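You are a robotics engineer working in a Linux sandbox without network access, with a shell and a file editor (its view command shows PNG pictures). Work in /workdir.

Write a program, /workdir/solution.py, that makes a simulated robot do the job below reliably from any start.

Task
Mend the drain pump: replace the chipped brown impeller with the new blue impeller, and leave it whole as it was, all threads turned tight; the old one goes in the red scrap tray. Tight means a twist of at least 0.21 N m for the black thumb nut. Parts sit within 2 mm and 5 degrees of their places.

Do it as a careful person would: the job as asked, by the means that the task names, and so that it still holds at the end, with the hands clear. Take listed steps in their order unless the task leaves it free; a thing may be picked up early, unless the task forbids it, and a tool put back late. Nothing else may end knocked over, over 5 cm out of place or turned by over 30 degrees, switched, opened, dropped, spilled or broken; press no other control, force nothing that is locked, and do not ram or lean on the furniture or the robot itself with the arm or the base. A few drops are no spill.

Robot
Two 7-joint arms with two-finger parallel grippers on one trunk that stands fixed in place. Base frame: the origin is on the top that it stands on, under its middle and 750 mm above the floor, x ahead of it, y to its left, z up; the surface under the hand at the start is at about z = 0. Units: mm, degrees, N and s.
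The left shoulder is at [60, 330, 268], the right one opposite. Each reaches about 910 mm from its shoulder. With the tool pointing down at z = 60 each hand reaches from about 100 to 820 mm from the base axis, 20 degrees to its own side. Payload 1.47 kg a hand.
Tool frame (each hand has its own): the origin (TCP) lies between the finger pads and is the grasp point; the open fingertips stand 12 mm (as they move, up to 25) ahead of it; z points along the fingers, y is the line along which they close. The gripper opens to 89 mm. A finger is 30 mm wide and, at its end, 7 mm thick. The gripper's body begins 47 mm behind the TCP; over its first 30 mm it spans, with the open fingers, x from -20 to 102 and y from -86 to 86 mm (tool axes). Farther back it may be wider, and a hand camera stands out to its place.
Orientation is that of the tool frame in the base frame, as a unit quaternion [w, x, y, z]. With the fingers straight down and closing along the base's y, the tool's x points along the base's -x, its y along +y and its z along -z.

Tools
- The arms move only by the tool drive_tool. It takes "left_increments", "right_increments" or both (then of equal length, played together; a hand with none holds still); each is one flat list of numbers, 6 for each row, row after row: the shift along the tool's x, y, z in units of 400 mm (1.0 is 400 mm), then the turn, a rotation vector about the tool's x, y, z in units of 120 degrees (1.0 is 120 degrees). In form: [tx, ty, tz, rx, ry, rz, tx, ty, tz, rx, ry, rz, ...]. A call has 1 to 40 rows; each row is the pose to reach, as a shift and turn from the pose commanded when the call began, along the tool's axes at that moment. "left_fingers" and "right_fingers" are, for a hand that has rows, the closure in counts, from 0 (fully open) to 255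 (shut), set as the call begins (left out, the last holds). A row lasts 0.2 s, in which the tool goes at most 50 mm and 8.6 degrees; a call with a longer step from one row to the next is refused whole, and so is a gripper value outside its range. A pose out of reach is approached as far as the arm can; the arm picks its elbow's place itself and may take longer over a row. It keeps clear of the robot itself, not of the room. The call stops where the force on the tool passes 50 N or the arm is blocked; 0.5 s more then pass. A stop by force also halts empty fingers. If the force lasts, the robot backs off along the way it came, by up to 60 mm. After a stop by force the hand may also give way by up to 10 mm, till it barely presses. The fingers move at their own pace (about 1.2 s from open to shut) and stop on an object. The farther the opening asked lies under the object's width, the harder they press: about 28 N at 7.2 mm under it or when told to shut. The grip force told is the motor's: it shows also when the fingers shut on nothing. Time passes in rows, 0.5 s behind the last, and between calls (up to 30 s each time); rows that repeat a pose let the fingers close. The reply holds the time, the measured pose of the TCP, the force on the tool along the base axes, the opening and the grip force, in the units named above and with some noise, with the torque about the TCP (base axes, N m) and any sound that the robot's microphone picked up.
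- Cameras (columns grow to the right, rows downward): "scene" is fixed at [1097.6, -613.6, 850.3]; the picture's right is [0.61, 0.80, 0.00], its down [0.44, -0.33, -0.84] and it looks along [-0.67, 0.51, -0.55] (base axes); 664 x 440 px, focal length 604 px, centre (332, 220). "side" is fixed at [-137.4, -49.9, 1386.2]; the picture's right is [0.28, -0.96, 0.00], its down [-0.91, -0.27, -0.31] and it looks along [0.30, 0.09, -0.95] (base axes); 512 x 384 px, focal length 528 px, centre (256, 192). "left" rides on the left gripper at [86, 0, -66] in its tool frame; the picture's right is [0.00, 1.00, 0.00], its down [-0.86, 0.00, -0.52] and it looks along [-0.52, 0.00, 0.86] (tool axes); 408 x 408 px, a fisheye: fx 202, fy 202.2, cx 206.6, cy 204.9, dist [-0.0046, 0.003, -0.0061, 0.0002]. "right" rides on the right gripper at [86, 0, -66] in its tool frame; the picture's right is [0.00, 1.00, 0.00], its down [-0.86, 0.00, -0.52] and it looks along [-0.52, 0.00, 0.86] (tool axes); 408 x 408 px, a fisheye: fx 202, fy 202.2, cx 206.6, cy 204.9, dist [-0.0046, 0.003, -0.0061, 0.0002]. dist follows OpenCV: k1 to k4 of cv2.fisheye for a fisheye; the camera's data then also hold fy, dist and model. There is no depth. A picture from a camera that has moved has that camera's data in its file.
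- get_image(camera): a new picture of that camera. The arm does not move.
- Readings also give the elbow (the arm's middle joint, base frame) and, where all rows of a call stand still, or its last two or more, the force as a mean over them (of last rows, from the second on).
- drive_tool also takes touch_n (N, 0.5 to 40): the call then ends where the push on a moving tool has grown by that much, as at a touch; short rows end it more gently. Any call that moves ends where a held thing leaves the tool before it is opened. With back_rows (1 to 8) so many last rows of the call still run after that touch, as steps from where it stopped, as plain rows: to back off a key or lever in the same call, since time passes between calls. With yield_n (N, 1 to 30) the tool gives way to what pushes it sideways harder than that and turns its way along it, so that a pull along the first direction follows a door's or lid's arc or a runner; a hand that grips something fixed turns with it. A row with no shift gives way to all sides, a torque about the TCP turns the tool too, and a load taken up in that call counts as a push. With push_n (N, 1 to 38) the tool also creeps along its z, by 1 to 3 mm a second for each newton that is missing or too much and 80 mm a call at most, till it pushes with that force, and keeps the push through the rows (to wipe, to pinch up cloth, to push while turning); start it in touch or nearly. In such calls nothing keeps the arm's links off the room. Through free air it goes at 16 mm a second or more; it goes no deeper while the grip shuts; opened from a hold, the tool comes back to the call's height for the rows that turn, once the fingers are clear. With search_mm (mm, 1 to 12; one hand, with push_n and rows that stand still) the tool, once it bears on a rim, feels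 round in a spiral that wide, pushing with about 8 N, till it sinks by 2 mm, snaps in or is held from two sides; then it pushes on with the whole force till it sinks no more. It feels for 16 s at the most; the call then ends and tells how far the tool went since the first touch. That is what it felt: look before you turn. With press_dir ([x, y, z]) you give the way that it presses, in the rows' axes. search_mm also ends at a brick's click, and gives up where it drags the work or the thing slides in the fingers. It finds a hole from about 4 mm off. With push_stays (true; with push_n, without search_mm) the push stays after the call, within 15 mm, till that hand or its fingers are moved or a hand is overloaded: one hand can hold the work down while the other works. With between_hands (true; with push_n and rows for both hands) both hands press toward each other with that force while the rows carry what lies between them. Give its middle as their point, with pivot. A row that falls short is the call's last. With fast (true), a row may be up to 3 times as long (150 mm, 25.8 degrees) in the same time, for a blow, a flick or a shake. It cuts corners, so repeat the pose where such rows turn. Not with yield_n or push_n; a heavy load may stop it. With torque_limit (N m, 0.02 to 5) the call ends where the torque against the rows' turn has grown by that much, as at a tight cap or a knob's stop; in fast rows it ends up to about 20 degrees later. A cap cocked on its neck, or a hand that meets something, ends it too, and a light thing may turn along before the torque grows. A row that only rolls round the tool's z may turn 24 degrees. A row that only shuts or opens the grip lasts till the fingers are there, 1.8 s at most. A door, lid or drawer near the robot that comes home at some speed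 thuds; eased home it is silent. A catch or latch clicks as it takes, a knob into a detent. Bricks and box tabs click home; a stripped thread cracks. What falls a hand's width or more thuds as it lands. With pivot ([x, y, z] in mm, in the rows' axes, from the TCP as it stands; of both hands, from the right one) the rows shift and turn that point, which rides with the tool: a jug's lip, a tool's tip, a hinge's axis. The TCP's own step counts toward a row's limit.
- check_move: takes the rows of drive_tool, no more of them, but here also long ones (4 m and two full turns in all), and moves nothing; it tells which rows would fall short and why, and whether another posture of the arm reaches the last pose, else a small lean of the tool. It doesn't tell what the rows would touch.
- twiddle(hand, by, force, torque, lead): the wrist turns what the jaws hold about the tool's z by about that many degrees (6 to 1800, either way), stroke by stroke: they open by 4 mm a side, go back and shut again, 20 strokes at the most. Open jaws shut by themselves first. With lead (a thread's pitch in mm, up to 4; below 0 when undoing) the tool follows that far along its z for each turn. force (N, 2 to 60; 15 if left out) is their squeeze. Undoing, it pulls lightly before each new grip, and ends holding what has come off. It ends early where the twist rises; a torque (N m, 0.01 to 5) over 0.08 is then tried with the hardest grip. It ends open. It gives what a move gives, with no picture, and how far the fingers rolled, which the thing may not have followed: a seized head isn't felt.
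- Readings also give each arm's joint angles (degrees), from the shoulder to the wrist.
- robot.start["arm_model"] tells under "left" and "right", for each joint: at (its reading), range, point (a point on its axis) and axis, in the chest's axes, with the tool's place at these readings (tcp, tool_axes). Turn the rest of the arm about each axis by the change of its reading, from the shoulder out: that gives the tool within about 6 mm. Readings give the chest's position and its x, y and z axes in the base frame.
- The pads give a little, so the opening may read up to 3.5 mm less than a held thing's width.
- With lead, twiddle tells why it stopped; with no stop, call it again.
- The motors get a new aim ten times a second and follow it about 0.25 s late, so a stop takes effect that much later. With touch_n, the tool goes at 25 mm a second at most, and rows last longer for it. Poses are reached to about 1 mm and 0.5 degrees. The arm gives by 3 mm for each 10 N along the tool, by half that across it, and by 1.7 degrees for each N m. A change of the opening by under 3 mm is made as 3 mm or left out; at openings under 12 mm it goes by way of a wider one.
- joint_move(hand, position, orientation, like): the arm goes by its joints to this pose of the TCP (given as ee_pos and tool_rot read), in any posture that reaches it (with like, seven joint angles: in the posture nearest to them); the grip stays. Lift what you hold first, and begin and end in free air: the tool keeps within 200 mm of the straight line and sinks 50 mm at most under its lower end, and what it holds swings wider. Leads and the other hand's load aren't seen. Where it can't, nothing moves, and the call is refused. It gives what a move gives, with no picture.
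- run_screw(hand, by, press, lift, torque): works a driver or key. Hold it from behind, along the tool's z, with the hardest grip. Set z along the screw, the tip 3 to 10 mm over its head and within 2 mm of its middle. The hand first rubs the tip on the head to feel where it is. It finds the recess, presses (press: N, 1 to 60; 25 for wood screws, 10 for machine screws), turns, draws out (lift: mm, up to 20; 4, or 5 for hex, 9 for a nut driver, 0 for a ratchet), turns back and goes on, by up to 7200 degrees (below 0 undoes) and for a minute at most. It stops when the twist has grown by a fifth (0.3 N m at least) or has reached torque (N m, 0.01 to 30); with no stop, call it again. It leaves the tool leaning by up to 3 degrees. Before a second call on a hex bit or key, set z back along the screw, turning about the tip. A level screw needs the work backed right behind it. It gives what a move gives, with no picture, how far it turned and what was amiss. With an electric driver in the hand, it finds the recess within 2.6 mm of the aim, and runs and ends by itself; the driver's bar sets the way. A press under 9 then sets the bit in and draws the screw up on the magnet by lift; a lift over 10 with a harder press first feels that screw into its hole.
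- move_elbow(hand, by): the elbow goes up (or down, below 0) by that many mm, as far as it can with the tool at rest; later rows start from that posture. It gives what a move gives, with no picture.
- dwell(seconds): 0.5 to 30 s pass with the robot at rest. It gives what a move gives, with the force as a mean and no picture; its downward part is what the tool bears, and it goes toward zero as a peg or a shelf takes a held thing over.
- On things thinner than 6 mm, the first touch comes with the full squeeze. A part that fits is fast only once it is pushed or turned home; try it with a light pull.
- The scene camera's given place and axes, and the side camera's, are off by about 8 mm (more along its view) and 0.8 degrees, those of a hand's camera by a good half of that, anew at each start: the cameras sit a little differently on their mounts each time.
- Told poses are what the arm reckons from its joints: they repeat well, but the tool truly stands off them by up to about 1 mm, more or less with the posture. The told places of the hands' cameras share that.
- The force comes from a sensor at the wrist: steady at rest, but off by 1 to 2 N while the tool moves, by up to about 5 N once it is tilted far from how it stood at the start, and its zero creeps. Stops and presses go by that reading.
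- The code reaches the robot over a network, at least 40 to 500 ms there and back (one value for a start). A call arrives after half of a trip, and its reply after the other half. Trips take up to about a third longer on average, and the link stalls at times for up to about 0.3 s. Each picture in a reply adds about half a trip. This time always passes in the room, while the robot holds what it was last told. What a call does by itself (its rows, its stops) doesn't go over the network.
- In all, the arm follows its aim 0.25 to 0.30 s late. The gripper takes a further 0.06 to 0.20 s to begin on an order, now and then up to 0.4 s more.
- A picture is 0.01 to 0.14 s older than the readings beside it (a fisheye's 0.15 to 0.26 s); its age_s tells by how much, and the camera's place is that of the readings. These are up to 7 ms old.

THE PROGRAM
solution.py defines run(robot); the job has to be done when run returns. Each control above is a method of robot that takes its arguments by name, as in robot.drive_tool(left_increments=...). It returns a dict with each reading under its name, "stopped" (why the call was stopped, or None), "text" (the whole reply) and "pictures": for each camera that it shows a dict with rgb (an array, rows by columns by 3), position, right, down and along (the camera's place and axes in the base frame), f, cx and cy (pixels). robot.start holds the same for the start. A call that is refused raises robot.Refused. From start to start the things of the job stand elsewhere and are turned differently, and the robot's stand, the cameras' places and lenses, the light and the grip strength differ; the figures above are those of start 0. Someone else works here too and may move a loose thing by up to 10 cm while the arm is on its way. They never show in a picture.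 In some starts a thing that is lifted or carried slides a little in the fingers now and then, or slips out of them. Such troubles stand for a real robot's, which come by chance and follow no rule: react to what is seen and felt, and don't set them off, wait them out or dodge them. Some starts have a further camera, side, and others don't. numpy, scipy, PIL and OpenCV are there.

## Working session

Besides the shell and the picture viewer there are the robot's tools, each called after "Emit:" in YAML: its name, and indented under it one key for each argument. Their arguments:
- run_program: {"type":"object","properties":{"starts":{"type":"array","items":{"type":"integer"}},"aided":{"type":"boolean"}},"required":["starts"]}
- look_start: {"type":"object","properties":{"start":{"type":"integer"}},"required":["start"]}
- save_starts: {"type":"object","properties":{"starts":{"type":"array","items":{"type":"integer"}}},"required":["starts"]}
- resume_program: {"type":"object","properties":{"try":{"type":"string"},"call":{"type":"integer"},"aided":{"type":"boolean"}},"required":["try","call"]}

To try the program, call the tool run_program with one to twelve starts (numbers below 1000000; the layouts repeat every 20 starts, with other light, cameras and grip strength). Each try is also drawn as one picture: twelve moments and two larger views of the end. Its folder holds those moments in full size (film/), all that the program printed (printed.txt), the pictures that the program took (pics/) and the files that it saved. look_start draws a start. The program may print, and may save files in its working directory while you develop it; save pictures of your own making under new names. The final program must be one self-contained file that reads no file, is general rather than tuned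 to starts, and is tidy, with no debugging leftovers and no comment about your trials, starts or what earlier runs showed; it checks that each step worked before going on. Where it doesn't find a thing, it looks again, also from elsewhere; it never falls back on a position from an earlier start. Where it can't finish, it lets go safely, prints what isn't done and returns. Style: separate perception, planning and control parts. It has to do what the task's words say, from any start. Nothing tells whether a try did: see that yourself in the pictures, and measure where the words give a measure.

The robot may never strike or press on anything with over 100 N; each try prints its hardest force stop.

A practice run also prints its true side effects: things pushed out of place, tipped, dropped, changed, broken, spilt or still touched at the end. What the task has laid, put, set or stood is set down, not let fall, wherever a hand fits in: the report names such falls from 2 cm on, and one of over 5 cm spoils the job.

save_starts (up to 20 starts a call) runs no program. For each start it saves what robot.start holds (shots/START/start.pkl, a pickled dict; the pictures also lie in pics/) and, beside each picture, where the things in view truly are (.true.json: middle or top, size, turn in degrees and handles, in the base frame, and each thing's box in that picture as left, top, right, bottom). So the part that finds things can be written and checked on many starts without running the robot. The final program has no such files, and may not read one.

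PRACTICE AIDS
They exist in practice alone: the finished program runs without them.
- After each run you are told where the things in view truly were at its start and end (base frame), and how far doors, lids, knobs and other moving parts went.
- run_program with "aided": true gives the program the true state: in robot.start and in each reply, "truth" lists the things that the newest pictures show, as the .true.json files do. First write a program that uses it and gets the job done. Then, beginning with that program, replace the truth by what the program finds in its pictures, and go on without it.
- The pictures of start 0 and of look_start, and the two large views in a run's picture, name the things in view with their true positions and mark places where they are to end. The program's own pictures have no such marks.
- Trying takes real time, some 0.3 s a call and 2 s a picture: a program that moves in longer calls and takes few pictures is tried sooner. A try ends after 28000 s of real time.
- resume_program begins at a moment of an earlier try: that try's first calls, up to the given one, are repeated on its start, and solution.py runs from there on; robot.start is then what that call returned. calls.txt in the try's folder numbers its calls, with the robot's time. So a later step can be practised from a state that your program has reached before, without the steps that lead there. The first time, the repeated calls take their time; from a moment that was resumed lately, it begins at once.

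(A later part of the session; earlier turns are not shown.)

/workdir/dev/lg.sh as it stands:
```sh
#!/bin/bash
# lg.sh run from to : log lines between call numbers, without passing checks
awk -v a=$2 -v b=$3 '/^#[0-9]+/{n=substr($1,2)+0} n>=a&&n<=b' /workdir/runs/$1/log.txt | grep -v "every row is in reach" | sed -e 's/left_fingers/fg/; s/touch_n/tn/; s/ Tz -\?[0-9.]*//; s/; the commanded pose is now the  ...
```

Emit:
run_program:
  starts: [0,3,8,9,13,15,16,18,19,24,34,37]
  aided: true

```text
start 0: the program ran to its end; ended at 1663 s after 493 calls; force stops 0; side effects: none; picture: runs/017_start0/film.png
truly, at the start (base frame, mm): pump motor middle [260.0, -135.0, 59.0], turned -94.0 degrees; new blue impeller middle [274.0, 43.0, 18.0], turned 172.0 degrees; pump cover middle [246.0, -132.0, 98.0], turned -94.0 degrees; black thumb nut middle [263.0, -78.0, 114.0], turned -94.0 degrees; black thumb nut middle [256.0, -187.0, 114.0], turned -94.0 degrees; scrap top [259.0, 316.0, 4.0], turned -79.0 degrees; drain pump leaflet middle [560.0, 100.0, 133.0], turned -90.0 degrees; bagged beige trousers middle [352.0, -523.0, 29.0], turned -103.0 degrees; open laundry bag middle [365.0, -527.0, 21.0]; folded sarong middle [353.0, -524.0, 9.0], turned -103.0 degrees; perfume spray bottle middle [629.0, -257.0, 29.0], turned 173.0 degrees; pump parts board middle [258.0, 82.0, 4.0], turned -78.0 degrees; paper slip middle [624.0, -420.0, 1.0], its own corners [[616.0, -378.0, 0.0], [588.0, -443.0, 0.0], [632.0, -462.0, 0.0], [660.0, -398.0, 0.0]], 100% lying open; perfume bottle trigger middle [662.0, -188.0, 29.0], turned to -0.0 degrees (shut 0.0, open 16.0); folded sweater middle [811.0, -532.0, 129.0], turned -97.0 degrees; red scrap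 tray middle [259.0, 316.0, 15.0], turned -79.0 degrees
truly, at the end (base frame, mm): pump motor middle [260.0, -136.0, 59.0], turned -94.0 degrees; new blue impeller middle [260.0, -136.0, 82.0], turned -94.0 degrees; pump cover middle [247.0, -132.0, 98.0], turned -94.0 degrees; black thumb nut middle [263.0, -78.0, 114.0], turned -165.0 degrees; black thumb nut middle [256.0, -188.0, 114.0], turned 167.0 degrees; chipped brown impeller middle [260.0, 316.0, 14.0], turned -165.0 degrees; scrap top [259.0, 316.0, 4.0], turned -79.0 degrees; drain pump leaflet middle [560.0, 100.0, 133.0], turned -90.0 degrees; pump parts board middle [258.0, 82.0, 4.0], turned -78.0 degrees; red scrap tray middle [259.0, 316.0, 15.0], turned -79.0 degrees; bagged beige trousers middle [352.0, -523.0, 29.0], turned -103.0 degrees; open laundry bag middle [365.0, -527.0, 21.0]; folded sarong middle [353.0, -524.0, 9.0], turned -103.0 degrees
truly, parts that move: perfume bottle trigger turns from 0 (shut) to 16 (open) degrees: -0 at the start, -0 to -0 on the way, -0 at the end
Trying to put the cover back: the cover slipped out of the fingers.
Trying to screw on the first thumb nut: the thumb nut no longer lies where it was seen.
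Trying to screw on the first thumb nut: the thumb nut slipped out of the fingers.
Trying to screw on the first thumb nut: the hand can't get at the thumb nut.
Trying to screw on the first thumb nut: the hand can't get at the thumb nut.
Trying to screw on the first thumb nut: the hand can't get at a place to look from.
The pump is mended.

start 3: the program ran to its end; ended at 941 s after 311 calls; force stops 0; side effects: none; picture: runs/017_start3/film.png
truly, at the start (base frame, mm): pump motor middle [328.0, -230.0, 59.0], turned -144.0 degrees; new blue impeller middle [250.0, 26.0, 18.0], turned 130.0 degrees; pump cover middle [323.0, -217.0, 98.0], turned -144.0 degrees; black thumb nut middle [375.0, -196.0, 114.0], turned -144.0 degrees; black thumb nut middle [286.0, -260.0, 114.0], turned -144.0 degrees; scrap top [262.0, 258.0, 4.0], turned -78.0 degrees; bagged beige trousers middle [352.0, -573.0, 29.0], turned -103.0 degrees; open laundry bag middle [365.0, -577.0, 21.0]; folded sarong middle [353.0, -574.0, 9.0], turned -103.0 degrees; paper slip middle [624.0, -470.0, 1.0], its own corners [[616.0, -429.0, 0.0], [588.0, -493.0, 0.0], [632.0, -512.0, 0.0], [660.0, -448.0, 0.0]], 100% lying open; perfume spray bottle middle [629.0, -307.0, 29.0], turned 173.0 degrees; pump parts board middle [246.0, 22.0, 4.0], turned -82.0 degrees; drain pump leaflet middle [564.0, 76.0, 133.0], turned -90.0 degrees; folded sweater middle [811.0, -583.0, 129.0], turned -97.0 degrees; perfume bottle trigger middle [662.0, -238.0, 29.0], turned to -0.0 degrees (shut 0.0, open 16.0); folded shirt middle [820.0, -558.0, 101.0], turned -92.0 degrees
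truly, at the end (base frame, mm): pump motor middle [328.0, -230.0, 59.0], turned -144.0 degrees; new blue impeller middle [250.0, 26.0, 18.0], turned 130.0 degrees; pump cover middle [220.0, -172.0, 29.0], turned 178.0 degrees; black thumb nut middle [389.0, -80.0, 9.0], turned 166.0 degrees; black thumb nut middle [246.0, -120.0, 9.0], turned -155.0 degrees; chipped brown impeller middle [328.0, -230.0, 82.0], turned -144.0 degrees; scrap top [262.0, 258.0, 4.0], turned -78.0 degrees; drain pump leaflet middle [564.0, 76.0, 133.0], turned -90.0 degrees; red scrap tray middle [262.0, 258.0, 15.0], turned -78.0 degrees; pump parts board middle [246.0, 22.0, 4.0], turned -82.0 degrees; bagged beige trousers middle [352.0, -573.0, 29.0], turned -103.0 degrees; open laundry bag middle [365.0, -577.0, 21.0]; folded sarong middle [353.0, -574.0, 9.0], turned -103.0 degrees
truly, parts that move: perfume bottle trigger turns from 0 (shut) to 16 (open) degrees: -0 at the start, -0 to -0 on the way, -0 at the end
Trying to take off the cover: the cover slipped out of the fingers.
Trying to take off the cover: the hand can't get at a place to look from.
Trying to take off the cover: the hand can't get at a place to look from.
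Trying to take off the cover: the hand can't get at a place to look from.
Trying to take off the cover: the hand can't get at a place to look from.
Trying to take off the cover: the hand can't get at a place to look from.
Trying to take off the cover: the hand can't get at a place to look from.
Trying to take off the cover: the hand can't get at a place to look from.
Not done: take off the cover; put the brown impeller in the scrap tray; fit the blue impeller; put the cover back; screw on the first thumb nut; screw on the second thumb nut; check that the first thumb nut is still tight

start 8: the program ran to its end; ended at 1441 s after 354 calls; force stops 0; side effects: none; picture: runs/017_start8/film.png
truly, at the start (base frame, mm): pump motor middle [162.0, -151.0, 59.0], turned -141.0 degrees; new blue impeller middle [213.0, 33.0, 18.0], turned 53.0 degrees; pump cover middle [155.0, -139.0, 98.0], turned -141.0 degrees; black thumb nut middle [207.0, -115.0, 114.0], turned -141.0 degrees; black thumb nut middle [121.0, -184.0, 114.0], turned -141.0 degrees; chipped brown impeller middle [162.0, -151.0, 82.0], turned -141.0 degrees; scrap top [217.0, 294.0, 4.0], turned -87.0 degrees; drain pump leaflet middle [504.0, 97.0, 133.0], turned -88.0 degrees; bagged beige trousers middle [302.0, -523.0, 29.0], turned -103.0 degrees; open laundry bag middle [315.0, -527.0, 21.0]; folded sarong middle [303.0, -524.0, 9.0], turned -103.0 degrees; perfume bottle trigger middle [612.0, -188.0, 29.0], turned to -0.0 degrees (shut 0.0, open 16.0); pump parts board middle [235.0, 107.0, 4.0], turned -87.0 degrees; paper slip middle [574.0, -420.0, 1.0], its own corners [[566.0, -379.0, 0.0], [538.0, -443.0, 0.0], [582.0, -462.0, 0.0], [610.0, -398.0, 0.0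]], 100% lying open; perfume spray bottle middle [579.0, -257.0, 29.0], turned 173.0 degrees; folded t-shirt middle [813.0, 172.0, 93.0], turned -87.0 degrees
truly, at the end (base frame, mm): pump motor middle [161.0, -150.0, 59.0], turned -141.0 degrees; new blue impeller middle [161.0, -150.0, 82.0], turned 129.0 degrees; pump cover middle [155.0, -137.0, 98.0], turned -141.0 degrees; black thumb nut middle [206.0, -113.0, 114.0], turned 172.0 degrees; black thumb nut middle [121.0, -182.0, 114.0], turned -78.0 degrees; chipped brown impeller middle [237.0, 293.0, 14.0], turned 0.0 degrees; scrap top [217.0, 294.0, 4.0], turned -87.0 degrees; drain pump leaflet middle [504.0, 97.0, 133.0], turned -88.0 degrees; pump parts board middle [235.0, 107.0, 4.0], turned -87.0 degrees; red scrap tray middle [217.0, 294.0, 15.0], turned -87.0 degrees; bagged beige trousers middle [302.0, -523.0, 29.0], turned -103.0 degrees; open laundry bag middle [315.0, -527.0, 21.0]; folded sarong middle [303.0, -524.0, 9.0], turned -103.0 degrees
truly, parts that move: perfume bottle trigger turns from 0 (shut) to 16 (open) degrees: -0 at the start, -0 to -0 on the way, -0 at the end
The pump is mended.

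start 9: the program ran to its end; ended at 1158 s after 330 calls; force stops 0; side effects: none; picture: runs/017_start9/film.png
truly, at the start (base frame, mm): pump motor middle [337.0, -180.0, 59.0], turned -121.0 degrees; new blue impeller middle [293.0, 85.0, 18.0], turned -156.0 degrees; pump cover middle [327.0, -171.0, 98.0], turned -121.0 degrees; black thumb nut middle [367.0, -130.0, 114.0], turned -121.0 degrees; black thumb nut middle [310.0, -225.0, 114.0], turned -121.0 degrees; scrap top [298.0, 274.0, 4.0], turned -79.0 degrees; drain pump leaflet middle [609.0, 92.0, 133.0], turned -88.0 degrees; pump parts board middle [335.0, 83.0, 4.0], turned -87.0 degrees; bagged beige trousers middle [402.0, -523.0, 29.0], turned -103.0 degrees; open laundry bag middle [415.0, -527.0, 21.0]; folded sarong middle [403.0, -524.0, 9.0], turned -103.0 degrees; perfume spray bottle middle [679.0, -257.0, 29.0], turned 173.0 degrees; red scrap tray middle [298.0, 274.0, 15.0], turned -79.0 degrees; paper slip middle [674.0, -420.0, 1.0], its own corners [[666.0, -378.0, 0.0], [638.0, -443.0, 0.0], [682.0, -462.0, 0.0], [710.0, -398.0, 0.0]], 100% lying open
truly, at the end (base frame, mm): pump motor middle [337.0, -180.0, 59.0], turned -120.0 degrees; new blue impeller middle [337.0, -181.0, 82.0], turned -120.0 degrees; pump cover middle [327.0, -171.0, 98.0], turned -120.0 degrees; black thumb nut middle [366.0, -130.0, 114.0], turned -133.0 degrees; black thumb nut middle [311.0, -225.0, 114.0], turned 168.0 degrees; chipped brown impeller middle [298.0, 274.0, 14.0], turned -120.0 degrees; scrap top [298.0, 274.0, 4.0], turned -79.0 degrees; pump parts board middle [335.0, 83.0, 4.0], turned -87.0 degrees; red scrap tray middle [298.0, 274.0, 15.0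], turned -79.0 degrees; drain pump leaflet middle [609.0, 92.0, 133.0], turned -88.0 degrees; bagged beige trousers middle [402.0, -523.0, 29.0], turned -103.0 degrees; open laundry bag middle [415.0, -527.0, 21.0]; folded sarong middle [403.0, -524.0, 9.0], turned -103.0 degrees
truly, parts that move: perfume bottle trigger turns from 0 (shut) to 16 (open) degrees: -0 at the start, -0 to -0 on the way, -0 at the end
The pump is mended.

start 13: the program ran to its end; ended at 1215 s after 379 calls; force stops 0; side effects: none; picture: runs/017_start13/film.png
truly, at the start (base frame, mm): pump motor middle [238.0, -147.0, 59.0], turned -142.0 degrees; new blue impeller middle [237.0, 77.0, 18.0], turned 108.0 degrees; pump cover middle [232.0, -135.0, 98.0], turned -142.0 degrees; black thumb nut middle [283.0, -112.0, 114.0], turned -142.0 degrees; black thumb nut middle [197.0, -180.0, 114.0], turned -142.0 degrees; chipped brown impeller middle [238.0, -147.0, 82.0], turned -142.0 degrees; scrap top [259.0, 293.0, 4.0], turned -90.0 degrees; drain pump leaflet middle [553.0, 115.0, 133.0], turned -93.0 degrees; pump parts board middle [288.0, 87.0, 4.0], turned -78.0 degrees; perfume bottle trigger middle [662.0, -188.0, 29.0], turned to -0.0 degrees (shut 0.0, open 16.0); bagged beige trousers middle [352.0, -523.0, 29.0], turned -103.0 degrees; red scrap tray middle [259.0, 293.0, 15.0], turned -90.0 degrees; open laundry bag middle [365.0, -527.0, 21.0]; perfume spray bottle middle [629.0, -257.0, 29.0], turned 173.0 degrees; folded sarong middle [353.0, -524.0, 9.0], turned -103.0 degrees
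truly, at the end (base frame, mm): pump motor middle [237.0, -146.0, 59.0], turned -142.0 degrees; new blue impeller middle [237.0, -147.0, 82.0], turned 128.0 degrees; pump cover middle [232.0, -134.0, 98.0], turned -143.0 degrees; black thumb nut middle [283.0, -111.0, 114.0], turned -166.0 degrees; black thumb nut middle [196.0, -178.0, 114.0], turned 133.0 degrees; chipped brown impeller middle [280.0, 293.0, 14.0], turned 0.0 degrees; scrap top [259.0, 293.0, 4.0], turned -90.0 degrees; drain pump leaflet middle [553.0, 115.0, 133.0], turned -93.0 degrees; pump parts board middle [288.0, 87.0, 4.0], turned -78.0 degrees; red scrap tray middle [259.0, 293.0, 15.0], turned -90.0 degrees; bagged beige trousers middle [352.0, -523.0, 29.0], turned -103.0 degrees; open laundry bag middle [365.0, -527.0, 21.0]; folded sarong middle [353.0, -524.0, 9.0], turned -103.0 degrees
truly, parts that move: perfume bottle trigger turns from 0 (shut) to 16 (open) degrees: -0 at the start, -0 to -0 on the way, -0 at the end
Trying to take off the second thumb nut: the thumb nut slipped out of the fingers.
Trying to fit the blue impeller: the blue impeller slipped out of the fingers.
The pump is mended.

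start 15: the program ran to its end; ended at 1198 s after 327 calls; force stops 0; side effects: none; picture: runs/017_start15/film.png
truly, at the start (base frame, mm): pump motor middle [250.0, -139.0, 59.0], turned -138.0 degrees; new blue impeller middle [325.0, 23.0, 18.0], turned 108.0 degrees; pump cover middle [243.0, -127.0, 98.0], turned -138.0 degrees; black thumb nut middle [293.0, -100.0, 114.0], turned -138.0 degrees; black thumb nut middle [211.0, -173.0, 114.0], turned -138.0 degrees; chipped brown impeller middle [250.0, -139.0, 82.0], turned -138.0 degrees; scrap top [299.0, 316.0, 4.0], turned -104.0 degrees; pump parts board middle [347.0, 78.0, 4.0], turned -93.0 degrees; bagged beige trousers middle [402.0, -523.0, 29.0], turned -103.0 degrees; drain pump leaflet middle [598.0, 114.0, 133.0], turned -93.0 degrees; open laundry bag middle [415.0, -527.0, 21.0]; folded sarong middle [403.0, -524.0, 9.0], turned -103.0 degrees; perfume spray bottle middle [679.0, -257.0, 29.0], turned 173.0 degrees
truly, at the end (base frame, mm): pump motor middle [250.0, -138.0, 59.0], turned -138.0 degrees; new blue impeller middle [250.0, -138.0, 82.0], turned 132.0 degrees; pump cover middle [243.0, -126.0, 98.0], turned -138.0 degrees; black thumb nut middle [293.0, -99.0, 114.0], turned -178.0 degrees; black thumb nut middle [211.0, -173.0, 114.0], turned 160.0 degrees; chipped brown impeller middle [299.0, 317.0, 14.0], turned 135.0 degrees; scrap top [299.0, 316.0, 4.0], turned -104.0 degrees; pump parts board middle [347.0, 78.0, 4.0], turned -93.0 degrees; drain pump leaflet middle [598.0, 114.0, 133.0], turned -93.0 degrees; red scrap tray middle [299.0, 316.0, 15.0], turned -104.0 degrees; bagged beige trousers middle [402.0, -523.0, 29.0], turned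 -103.0 degrees; open laundry bag middle [415.0, -527.0, 21.0]; folded sarong middle [403.0, -524.0, 9.0], turned -103.0 degrees
The pump is mended.

start 16: the program ran to its end; ended at 1191 s after 334 calls; force stops 0; side effects: none; picture: runs/017_start16/film.png
truly, at the start (base frame, mm): pump motor middle [217.0, -235.0, 59.0], turned -59.0 degrees; new blue impeller middle [227.0, 67.0, 18.0], turned -167.0 degrees; pump cover middle [204.0, -239.0, 98.0], turned -59.0 degrees; black thumb nut middle [187.0, -185.0, 114.0], turned -59.0 degrees; black thumb nut middle [244.0, -280.0, 114.0], turned -59.0 degrees; scrap top [260.0, 252.0, 4.0], turned -110.0 degrees; drain pump leaflet middle [544.0, 116.0, 133.0], turned -94.0 degrees; pump parts board middle [290.0, 40.0, 4.0], turned -90.0 degrees; bagged beige trousers middle [352.0, -573.0, 29.0], turned -103.0 degrees; open laundry bag middle [365.0, -577.0, 21.0]; folded sarong middle [353.0, -574.0, 9.0], turned -103.0 degrees; red scrap tray middle [260.0, 252.0, 15.0], turned -110.0 degrees; perfume bottle trigger middle [662.0, -238.0, 29.0], turned to -0.0 degrees (shut 0.0, open 16.0); perfume spray bottle middle [629.0, -307.0, 29.0], turned 173.0 degrees
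truly, at the end (base frame, mm): pump motor middle [209.0, -231.0, 59.0], turned -63.0 degrees; new blue impeller middle [209.0, -231.0, 82.0], turned 117.0 degrees; pump cover middle [196.0, -234.0, 98.0], turned -63.0 degrees; black thumb nut middle [182.0, -179.0, 114.0], turned -64.0 degrees; black thumb nut middle [233.0, -277.0, 114.0], turned -40.0 degrees; chipped brown impeller middle [261.0, 251.0, 14.0], turned -165.0 degrees; scrap top [260.0, 252.0, 4.0], turned -110.0 degrees; drain pump leaflet middle [544.0, 116.0, 133.0], turned -94.0 degrees; pump parts board middle [290.0, 40.0, 4.0], turned -90.0 degrees; red scrap tray middle [260.0, 252.0, 15.0], turned -110.0 degrees; bagged beige trousers middle [352.0, -573.0, 29.0], turned -103.0 degrees; open laundry bag middle [365.0, -577.0, 21.0]; folded sarong middle [353.0, -574.0, 9.0], turned -103.0 degrees
truly, parts that move: perfume bottle trigger turns from 0 (shut) to 16 (open) degrees: -0 at the start, -0 to -0 on the way, -0 at the end
The pump is mended.

start 18: the program ran to its end; ended at 1297 s after 413 calls; force stops 0; side effects: none; picture: runs/017_start18/film.png
truly, at the start (base frame, mm): pump motor middle [316.0, -129.0, 59.0], turned -67.0 degrees; new blue impeller middle [239.0, 109.0, 18.0], turned 90.0 degrees; pump cover middle [302.0, -131.0, 98.0], turned -67.0 degrees; black thumb nut middle [293.0, -76.0, 114.0], turned -67.0 degrees; black thumb nut middle [336.0, -177.0, 114.0], turned -67.0 degrees; chipped brown impeller middle [316.0, -129.0, 82.0], turned -67.0 degrees; scrap top [247.0, 271.0, 4.0], turned -81.0 degrees; drain pump leaflet middle [552.0, 114.0, 133.0], turned -93.0 degrees; pump parts board middle [267.0, 90.0, 4.0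], turned -90.0 degrees; perfume spray bottle middle [629.0, -257.0, 29.0], turned 173.0 degrees; red scrap tray middle [247.0, 271.0, 15.0], turned -81.0 degrees; perfume bottle trigger middle [662.0, -188.0, 29.0], turned to -0.0 degrees (shut 0.0, open 16.0); bagged beige trousers middle [352.0, -523.0, 29.0], turned -103.0 degrees; paper slip middle [624.0, -420.0, 1.0], its own corners [[616.0, -379.0, 0.0], [588.0, -443.0, 0.0], [632.0, -462.0, 0.0], [660.0, -398.0, 0.0]], 100% lying open; open laundry bag middle [365.0, -527.0, 21.0]; folded sarong middle [353.0, -524.0, 9.0], turned -103.0 degrees
truly, at the end (base frame, mm): pump motor middle [316.0, -129.0, 59.0], turned -66.0 degrees; new blue impeller middle [316.0, -129.0, 82.0], turned 23.0 degrees; pump cover middle [302.0, -132.0, 98.0], turned -66.0 degrees; black thumb nut middle [292.0, -76.0, 114.0], turned 49.0 degrees; black thumb nut middle [336.0, -176.0, 114.0], turned 153.0 degrees; chipped brown impeller middle [247.0, 271.0, 14.0], turned -147.0 degrees; scrap top [247.0, 271.0, 4.0], turned -81.0 degrees; drain pump leaflet middle [552.0, 114.0, 133.0], turned -93.0 degrees; pump parts board middle [267.0, 90.0, 4.0], turned -90.0 degrees; red scrap tray middle [247.0, 271.0, 15.0], turned -81.0 degrees; bagged beige trousers middle [352.0, -523.0, 29.0], turned -103.0 degrees; open laundry bag middle [365.0, -527.0, 21.0]; folded sarong middle [353.0, -524.0, 9.0], turned -103.0 degrees
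truly, parts that move: perfume bottle trigger turns from 0 (shut) to 16 (open) degrees: -0 at the start, -0 to -0 on the way, -0 at the end
Trying to screw on the first thumb nut: the thumb nut slipped out of the fingers.
Trying to screw on the second thumb nut: the thumb nut no longer lies where it was seen.
The pump is mended.

start 19: the program ran to its end; ended at 1241 s after 350 calls; force stops 0; side effects: none; picture: runs/017_start19/film.png
truly, at the start (base frame, mm): pump motor middle [268.0, -219.0, 59.0], turned -102.0 degrees; new blue impeller middle [250.0, 58.0, 18.0], turned 52.0 degrees; pump cover middle [255.0, -213.0, 98.0], turned -102.0 degrees; black thumb nut middle [280.0, -162.0, 114.0], turned -102.0 degrees; black thumb nut middle [257.0, -269.0, 114.0], turned -102.0 degrees; scrap top [262.0, 251.0, 4.0], turned -87.0 degrees; drain pump leaflet middle [548.0, 88.0, 133.0], turned -87.0 degrees; pump parts board middle [265.0, 56.0, 4.0], turned -84.0 degrees; bagged beige trousers middle [352.0, -573.0, 29.0], turned -103.0 degrees; open laundry bag middle [365.0, -577.0, 21.0]; folded sarong middle [353.0, -574.0, 9.0], turned -103.0 degrees; perfume spray bottle middle [629.0, -307.0, 29.0], turned 173.0 degrees; paper slip middle [624.0, -470.0, 1.0], its own corners [[616.0, -428.0, 0.0], [588.0, -493.0, 0.0], [632.0, -512.0, 0.0], [660.0, -448.0, 0.0]], 100% lying open; red scrap tray middle [262.0, 251.0, 15.0], turned -87.0 degrees; perfume bottle trigger middle [662.0, -238.0, 29.0], turned to -0.0 degrees (shut 0.0, open 16.0)
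truly, at the end (base frame, mm): pump motor middle [270.0, -212.0, 59.0], turned -97.0 degrees; new blue impeller middle [270.0, -212.0, 82.0], turned 83.0 degrees; pump cover middle [257.0, -208.0, 98.0], turned -97.0 degrees; black thumb nut middle [277.0, -155.0, 114.0], turned -86.0 degrees; black thumb nut middle [264.0, -264.0, 114.0], turned -41.0 degrees; chipped brown impeller middle [262.0, 250.0, 14.0], turned -150.0 degrees; scrap top [262.0, 251.0, 4.0], turned -87.0 degrees; drain pump leaflet middle [548.0, 88.0, 133.0], turned -87.0 degrees; pump parts board middle [265.0, 56.0, 4.0], turned -84.0 degrees; red scrap tray middle [262.0, 251.0, 15.0], turned -87.0 degrees; bagged beige trousers middle [352.0, -573.0, 29.0], turned -103.0 degrees; open laundry bag middle [365.0, -577.0, 21.0]; folded sarong middle [353.0, -574.0, 9.0], turned -103.0 degrees
truly, parts that move: perfume bottle trigger turns from 0 (shut) to 16 (open) degrees: -0 at the start, -0 to -0 on the way, -0 at the end
Trying to fit the blue impeller: the blue impeller no longer lies where it was seen.
The pump is mended.

start 24: the program ran to its end; ended at 1248 s after 357 calls; force stops 0; side effects: none; picture: runs/017_start24/film.png
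truly, at the start (base frame, mm): pump motor middle [225.0, -263.0, 59.0], turned -98.0 degrees; new blue impeller middle [189.0, -5.0, 18.0], turned 91.0 degrees; pump cover middle [212.0, -258.0, 98.0], turned -98.0 degrees; black thumb nut middle [233.0, -206.0, 114.0], turned -98.0 degrees; black thumb nut middle [218.0, -315.0, 114.0], turned -98.0 degrees; chipped brown impeller middle [225.0, -263.0, 82.0], turned -98.0 degrees; scrap top [261.0, 214.0, 4.0], turned -85.0 degrees; bagged beige trousers middle [352.0, -573.0, 29.0], turned -103.0 degrees; open laundry bag middle [365.0, -577.0, 21.0]; folded sarong middle [353.0, -574.0, 9.0], turned -103.0 degrees; drain pump leaflet middle [552.0, 69.0, 133.0], turned -94.0 degrees; paper slip middle [624.0, -470.0, 1.0], its own corners [[616.0, -428.0, 0.0], [588.0, -493.0, 0.0], [632.0, -512.0, 0.0], [660.0, -448.0, 0.0]], 100% lying open; pump parts board middle [279.0, 26.0, 4.0], turned -98.0 degrees; perfume spray bottle middle [629.0, -307.0, 29.0], turned 173.0 degrees
truly, at the end (base frame, mm): pump motor middle [225.0, -263.0, 59.0], turned -98.0 degrees; new blue impeller middle [225.0, -263.0, 82.0], turned 172.0 degrees; pump cover middle [212.0, -258.0, 98.0], turned -98.0 degrees; black thumb nut middle [232.0, -206.0, 114.0], turned -103.0 degrees; black thumb nut middle [218.0, -315.0, 114.0], turned -64.0 degrees; chipped brown impeller middle [261.0, 215.0, 14.0], turned -150.0 degrees; scrap top [261.0, 214.0, 4.0], turned -85.0 degrees; drain pump leaflet middle [552.0, 69.0, 133.0], turned -94.0 degrees; red scrap tray middle [261.0, 214.0, 15.0], turned -85.0 degrees; pump parts board middle [279.0, 26.0, 4.0], turned -98.0 degrees; bagged beige trousers middle [352.0, -573.0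, 29.0], turned -103.0 degrees; open laundry bag middle [366.0, -577.0, 21.0]; folded sarong middle [353.0, -574.0, 9.0], turned -103.0 degrees
truly, parts that move: perfume bottle trigger turns from 0 (shut) to 16 (open) degrees: -0 at the start, -0 to -0 on the way, -0 at the end
Trying to screw on the first thumb nut: the thumb nut no longer lies where it was seen.
The pump is mended.

start 34: the program ran to its end; ended at 1176 s after 342 calls; force stops 0; side effects: none; picture: runs/017_start34/film.png
truly, at the start (base frame, mm): pump motor middle [355.0, -180.0, 59.0], turned -80.0 degrees; new blue impeller middle [227.0, 37.0, 18.0], turned -62.0 degrees; pump cover middle [341.0, -179.0, 98.0], turned -80.0 degrees; black thumb nut middle [345.0, -123.0, 114.0], turned -80.0 degrees; black thumb nut middle [364.0, -231.0, 114.0], turned -80.0 degrees; scrap top [266.0, 230.0, 4.0], turned -71.0 degrees; drain pump leaflet middle [562.0, 71.0, 133.0], turned -91.0 degrees; pump parts board middle [299.0, 32.0, 4.0], turned -93.0 degrees; bagged beige trousers middle [352.0, -573.0, 29.0], turned -103.0 degrees; perfume spray bottle middle [629.0, -307.0, 29.0], turned 173.0 degrees; open laundry bag middle [365.0, -577.0, 21.0]; folded sarong middle [353.0, -574.0, 9.0], turned -103.0 degrees
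truly, at the end (base frame, mm): pump motor middle [355.0, -180.0, 59.0], turned -80.0 degrees; new blue impeller middle [355.0, -180.0, 82.0], turned 10.0 degrees; pump cover middle [341.0, -180.0, 98.0], turned -80.0 degrees; black thumb nut middle [344.0, -123.0, 114.0], turned -109.0 degrees; black thumb nut middle [364.0, -231.0, 114.0], turned -146.0 degrees; chipped brown impeller middle [266.0, 229.0, 14.0], turned -135.0 degrees; scrap top [266.0, 230.0, 4.0], turned -71.0 degrees; drain pump leaflet middle [562.0, 71.0, 133.0], turned -91.0 degrees; red scrap tray middle [266.0, 230.0, 15.0], turned -71.0 degrees; pump parts board middle [299.0, 32.0, 4.0], turned -93.0 degrees; bagged beige trousers middle [352.0, -573.0, 29.0], turned -103.0 degrees; open laundry bag middle [365.0, -577.0, 21.0]; folded sarong middle [353.0, -574.0, 9.0], turned -103.0 degrees
truly, parts that move: perfume bottle trigger turns from 0 (shut) to 16 (open) degrees: -0 at the start, -0 to -0 on the way, -0 at the end
The pump is mended.

start 37: the program ran to its end; ended at 1279 s after 337 calls; force stops 0; side effects: none; picture: runs/017_start37/film.png
truly, at the start (base frame, mm): pump motor middle [349.0, -165.0, 59.0], turned -56.0 degrees; new blue impeller middle [208.0, 70.0, 16.0], turned 162.0 degrees; pump cover middle [336.0, -170.0, 98.0], turned -56.0 degrees; black thumb nut middle [316.0, -117.0, 114.0], turned -56.0 degrees; black thumb nut middle [378.0, -208.0, 114.0], turned -56.0 degrees; scrap top [257.0, 232.0, 4.0], turned -90.0 degrees; drain pump leaflet middle [560.0, 50.0, 133.0], turned -90.0 degrees; perfume spray bottle middle [629.0, -307.0, 29.0], turned 173.0 degrees; bagged beige trousers middle [352.0, -573.0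, 29.0], turned -103.0 degrees; open laundry bag middle [365.0, -577.0, 21.0]; pump parts board middle [307.0, 47.0, 4.0], turned -91.0 degrees; folded sarong middle [353.0, -574.0, 9.0], turned -103.0 degrees; paper slip middle [624.0, -470.0, 1.0], its own corners [[616.0, -429.0, 0.0], [588.0, -493.0, 0.0], [632.0, -512.0, 0.0], [660.0, -448.0, 0.0]], 100% lying open; red scrap tray middle [257.0, 232.0, 15.0], turned -90.0 degrees
truly, at the end (base frame, mm): pump motor middle [348.0, -165.0, 59.0], turned -56.0 degrees; new blue impeller middle [348.0, -165.0, 82.0], turned 124.0 degrees; pump cover middle [336.0, -170.0, 98.0], turned -57.0 degrees; black thumb nut middle [316.0, -117.0, 114.0], turned -80.0 degrees; black thumb nut middle [377.0, -208.0, 114.0], turned -175.0 degrees; chipped brown impeller middle [257.0, 232.0, 14.0], turned -150.0 degrees; scrap top [257.0, 232.0, 4.0], turned -90.0 degrees; pump parts board middle [307.0, 47.0, 4.0], turned -91.0 degrees; drain pump leaflet middle [560.0, 50.0, 133.0], turned -90.0 degrees; red scrap tray middle [257.0, 232.0, 15.0], turned -90.0 degrees; bagged beige trousers middle [352.0, -573.0, 29.0], turned -103.0 degrees; open laundry bag middle [365.0, -577.0, 21.0]; folded sarong middle [353.0, -574.0, 9.0], turned -103.0 degrees
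truly, parts that move: perfume bottle trigger turns from 0 (shut) to 16 (open) degrees: -0 at the start, -0 to -0 on the way, -0 at the end
The pump is mended.
```

```bash
cd /workdir; grep -n "^!!" runs/017_start3/log.txt | head -3; dev/lg.sh 017_start3 96 140 210
```

```text
133:!! #97 Trying to take off the cover: the cover slipped out of the fingers.
170:!! #127 Trying to take off the cover: the hand can't get at a place to look from.
208:!! #158 Trying to take off the cover: the hand can't get at a place to look from.
#97 t509 w814 drive L20  -> [195.1 -178.9 107.8] y144.8 t179.7 F [-0.1, 0.0, -0.1] op 0.0 J 56 19 46  row 17: the held thing left the tool
!! #97 Trying to take off the cover: the cover slipped out of the fingers.
#98 t512 w816 drive L10 tn=12.0 -> [194.9 -178.8 158.7] y144.8 t179.8 F [-0.4, 0.2, 0.1] op 0.0 J 56 20 45  
#99 t516 w820 drive L18  -> [329.8 140.1 339.5] y-170.4 t179.9 F [-0.3, -0.1, 0.1] op 0.0 J 34 0 44  
#100 t517 w821 joint L0 position=[330.0, 140.0, 340.0] like=[35.0, -29.0, 0.0, 125.0, 0.0, 83.0, 45.1] -> [329.8 140.1 339.5] y-170.4 t179.9 F [0.0, 0.3, 0.2] op 0.0 J 34 0 44  
#101 t522 w825 drive L20  -> [308.6 -45.1 309.4] y49.5 t179.7 F [-0.2, -0.1, -0.4] op 0.0 J 56 0 -73  
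#102 t524 w827 drive L10  -> [301.3 -110.1 309.6] y0.3 t179.9 F [-0.3, 0.4, 0.0] op 0.0 J 58 2 -118  
#103 pic21 motor 328,-230,59 -144 0; blue 250,26,18 130 0; cover 220,-172,29 178 8; nut 389,-80,9 166 0; nut 246,-120,9 -155 0; brown 328,-230,82 -144 0
#104 t527 w830 drive L12  -> [300.8 129.8 309.9] y0.3 t179.9 F [-0.3, 0.2, 0.1] op 0.0 J 53 -10 -133  
#105 pic22 motor 328,-230,59 -144 0; blue 250,26,18 130 0; cover 220,-172,29 178 8; nut 389,-80,9 166 0; nut 246,-120,9 -155 0; brown 328,-230,82 -144 0
  * find_pump [327.6 -229.0 0.0] y-143.9 t0.0ag 0.74 0.75 2.6s
  * find_rectangle wood[245.8 21.7 0.0] y97.9 t0.0ag 0.86 0.81 0.1s
  * find_rectangle red[261.3 258.9 0.0] y102.3 t0.0ag 0.65 0.75 0.1s
#107 t535 w843 drive L20  -> [183.8 -99.7 230.6] y134.1 t179.8 F [0.3, 0.8, -0.1] op 0.0 J 43 29 26  
#108 t538 w845 drive L9  -> [143.9 -178.5 230.5] y-179.8 t179.7 F [0.0, 0.2, 0.3] op 0.0 J 49 33 85  
#109 pic23 motor 328,-230,59 -144 0; blue 250,26,18 130 0; cover 220,-172,29 178 8; nut 389,-80,9 166 0; nut 246,-120,9 -155 0; brown 328,-230,82 -144 0
#110 t540 w848 drive L8  -> [263.0 -178.2 229.7] y-179.9 t179.7 F [-0.4, 0.1, -0.2] op 0.0 J 43 28 74  
#111 pic24 motor 328,-230,59 -144 0; blue 250,26,18 130 0; cover 220,-172,29 178 8; nut 389,-80,9 166 0; nut 246,-120,9 -155 0; brown 328,-230,82 -144 0
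  * sight_part cover[[222, -187, 18], [241, -388, 14], [88, -313, 42], [339, -407, 14], [280, -387, 22]] 0.1s
#113 t543 w852 drive L10  -> [154.8 -186.6 106.5] y-180.0 t179.8 F [-0.2, 0.5, 0.3] op 0.0 J 52 28 88  
#114 pic25 motor 328,-230,59 -144 0; blue 250,26,18 130 0; cover 220,-172,29 178 8; nut 389,-80,9 166 0; nut 246,-120,9 -155 0; brown 328,-230,82 -144 0
#115 t545 w854 drive L7  -> [221.9 -186.8 106.5] y179.9 t179.8 F [-0.1, 0.2, 0.0] op 0.0 J 48 26 81  
#116 pic26 motor 328,-230,59 -144 0; blue 250,26,18 130 0; cover 220,-172,29 178 8; nut 389,-80,9 166 0; nut 246,-120,9 -155 0; brown 328,-230,82 -144 0
  * sight_part cover[[238, -195, 22]] 0.1s
  * find_part coverNone 22.7s
#117 check l 21 left hand would fall short: row 21 (row 21: the arm is stretched; short by 34.0 mm and 0.0 degrees; no clear posture reaches the last pose from here; it does with the tool turned by [-29.0, -8.0
#118 check l 13 left hand would fall short: row 8, 9, 10, 11, 12, 13 (row 8: the arm would meet the other arm; short by 12.0 mm and 0.0 degrees; no clear posture reaches the last pose from here; it does with th
#119 check l 17 left hand would fall short: row 17 (row 17: the arm is stretched; short by 46.0 mm and 0.0 degrees; no clear posture reaches the last pose from here; it does with the tool turned by [-21.0, -21.
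#120 check l 16 left hand would fall short: row 9, 10, 11, 12, 13, 14, 15, 16 (row 9: the arm is stretched; short by 37.0 mm and 2.0 degrees; no clear posture reaches the last pose from here; it does with the t
#121 check l 25 left hand would fall short: row 22, 23, 24, 25 (row 22: the arm is stretched; short by 6.0 mm and 3.0 degrees; no clear posture reaches the last pose from here; it does with the tool turned by [
#122 check l 12 left hand would fall short: row 8, 9, 10, 11, 12 (row 8: the arm would meet the other arm; short by 12.0 mm and 2.0 degrees; no clear posture reaches the last pose from here; it does with the to
#123 check l 14 left hand would fall short: row 9, 10, 11, 12, 13, 14 (row 9: the arm is stretched; short by 27.0 mm and 3.0 degrees; no clear posture reaches the last pose from here; it does with the tool turn
#124 check l 17 left hand would fall short: row 12, 13, 14, 15, 16, 17 (row 12: the arm is stretched; short by 39.0 mm and 13.0 degrees; no clear posture reaches the last pose from here; it does with the tool t
#125 check l 14 left hand would fall short: row 14 (row 14: the arm is stretched; short by 65.0 mm and 0.0 degrees; no clear posture reaches the last pose from here; it does with the tool turned by [-26.0, -15.
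#126 check l 19 left hand would fall short: row 12, 13, 14, 15, 16, 17, 18, 19 (row 12: the arm is stretched; short by 8.0 mm and 3.0 degrees; no clear posture reaches the last pose from here; it does with the 
#127 check l 29 left hand would fall short: row 22, 23, 24, 25, 26, 27, 28, 29 (row 22: the arm is stretched; short by 11.0 mm and 7.0 degrees; no clear posture reaches the last pose from here; it does with the
!! #127 Trying to take off the cover: the hand can't get at a place to look from.
#128 t572 w905 drive L10 tn=12.0 -> [222.3 -186.7 157.3] y-180.0 t179.8 F [-0.4, 0.2, 0.1] op 0.0 J 47 27 79  
#129 t576 w909 drive L17  -> [329.5 140.1 340.7] y-135.2 t179.9 F [-0.3, 0.2, -0.2] op 0.0 J 26 6 76  
#130 t577 w910 joint L0 position=[330.0, 140.0, 340.0] like=[35.0, -29.0, 0.0, 125.0, 0.0, 83.0, 79.8] -> [329.6 140.0 339.4] y-135.2 t179.9 F [-0.3, 0.3, 0.2] op 0.0 J 33 1 79  
#131 t582 w914 drive L20  -> [311.5 -15.8 310.8] y85.1 t179.7 F [-0.3, 0.3, 0.0] op 0.0 J 56 -2 -40  
#132 t585 w917 drive L14  -> [299.6 -109.5 310.2] y-0.2 t179.8 F [-0.1, 0.3, 0.2] op 0.0 J 60 1 -118  
#133 pic27 motor 328,-230,59 -144 0; blue 250,26,18 130 0; cover 220,-172,29 178 8; nut 389,-80,9 166 0; nut 246,-120,9 -155 0; brown 328,-230,82 -144 0
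#134 t588 w920 drive L11  -> [299.8 130.2 310.5] y-0.2 t179.8 F [-0.2, 0.2, -0.1] op 0.0 J 56 -12 -132  
#135 pic28 motor 328,-230,59 -144 0; blue 250,26,18 130 0; cover 220,-172,29 178 8; nut 389,-80,9 166 0; nut 246,-120,9 -155 0; brown 328,-230,82 -144 0
  * find_pump [327.9 -230.0 0.0] y-144.3 t0.0ag 0.78 0.74 2.6s
  * find_rectangle wood[246.0 21.0 0.0] y97.9 t0.0ag 0.81 0.86 0.1s
  * find_rectangle red[261.1 259.0 0.0] y102.3 t0.0ag 0.66 0.74 0.1s
#136 check l 29 left hand would fall short: row 26, 27, 28, 29 (row 26: joint 7 at its end (1 is at the shoulder); short by 3.0 mm and 58.0 degrees; another posture of the arm reaches the last pose)
#138 t596 w932 drive L20  -> [178.5 -100.2 230.3] y122.0 t179.8 F [0.1, 0.3, 0.3] op 0.0 J 48 25 14  
#139 t598 w934 drive L7  -> [150.8 -152.5 230.4] y150.0 t179.7 F [-0.4, 0.4, 0.1] op 0.0 J 51 28 50  
#140 pic29 motor 328,-230,59 -144 0; blue 250,26,18 130 0; cover 220,-172,29 178 8; nut 389,-80,9 166 0; nut 246,-120,9 -155 0; brown 328,-230,82 -144 0
```

```bash
cd /workdir; grep -E "^!!|^==" runs/017_start0/log.txt | cut -c1-120; 
```

```text
== make room for the left arm #0 w0
== find the pump, the board and the tray #4 w11
== find the blue impeller #20 w66
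== take off the first thumb nut #30 w85
== take off the second thumb nut #59 w462
== take off the cover #88 w800
== put the brown impeller in the scrap tray #104 w840
== fit the blue impeller #152 w967
== put the cover back #198 w1068
!! #212 Trying to put the cover back: the cover slipped out of the fingers.
== screw on the first thumb nut #251 w1190
!! #259 Trying to screw on the first thumb nut: the thumb nut no longer lies where it was seen.
!! #293 Trying to screw on the first thumb nut: the thumb nut slipped out of the fingers.
!! #312 Trying to screw on the first thumb nut: the hand can't get at the thumb nut.
!! #329 Trying to screw on the first thumb nut: the hand can't get at the thumb nut.
!! #361 Trying to screw on the first thumb nut: the hand can't get at a place to look from.
== screw on the second thumb nut #436 w1795
== check that the first thumb nut is still tight #482 w2046
== take the hands clear #491 w2073
!! #493 The pump is mended.
```

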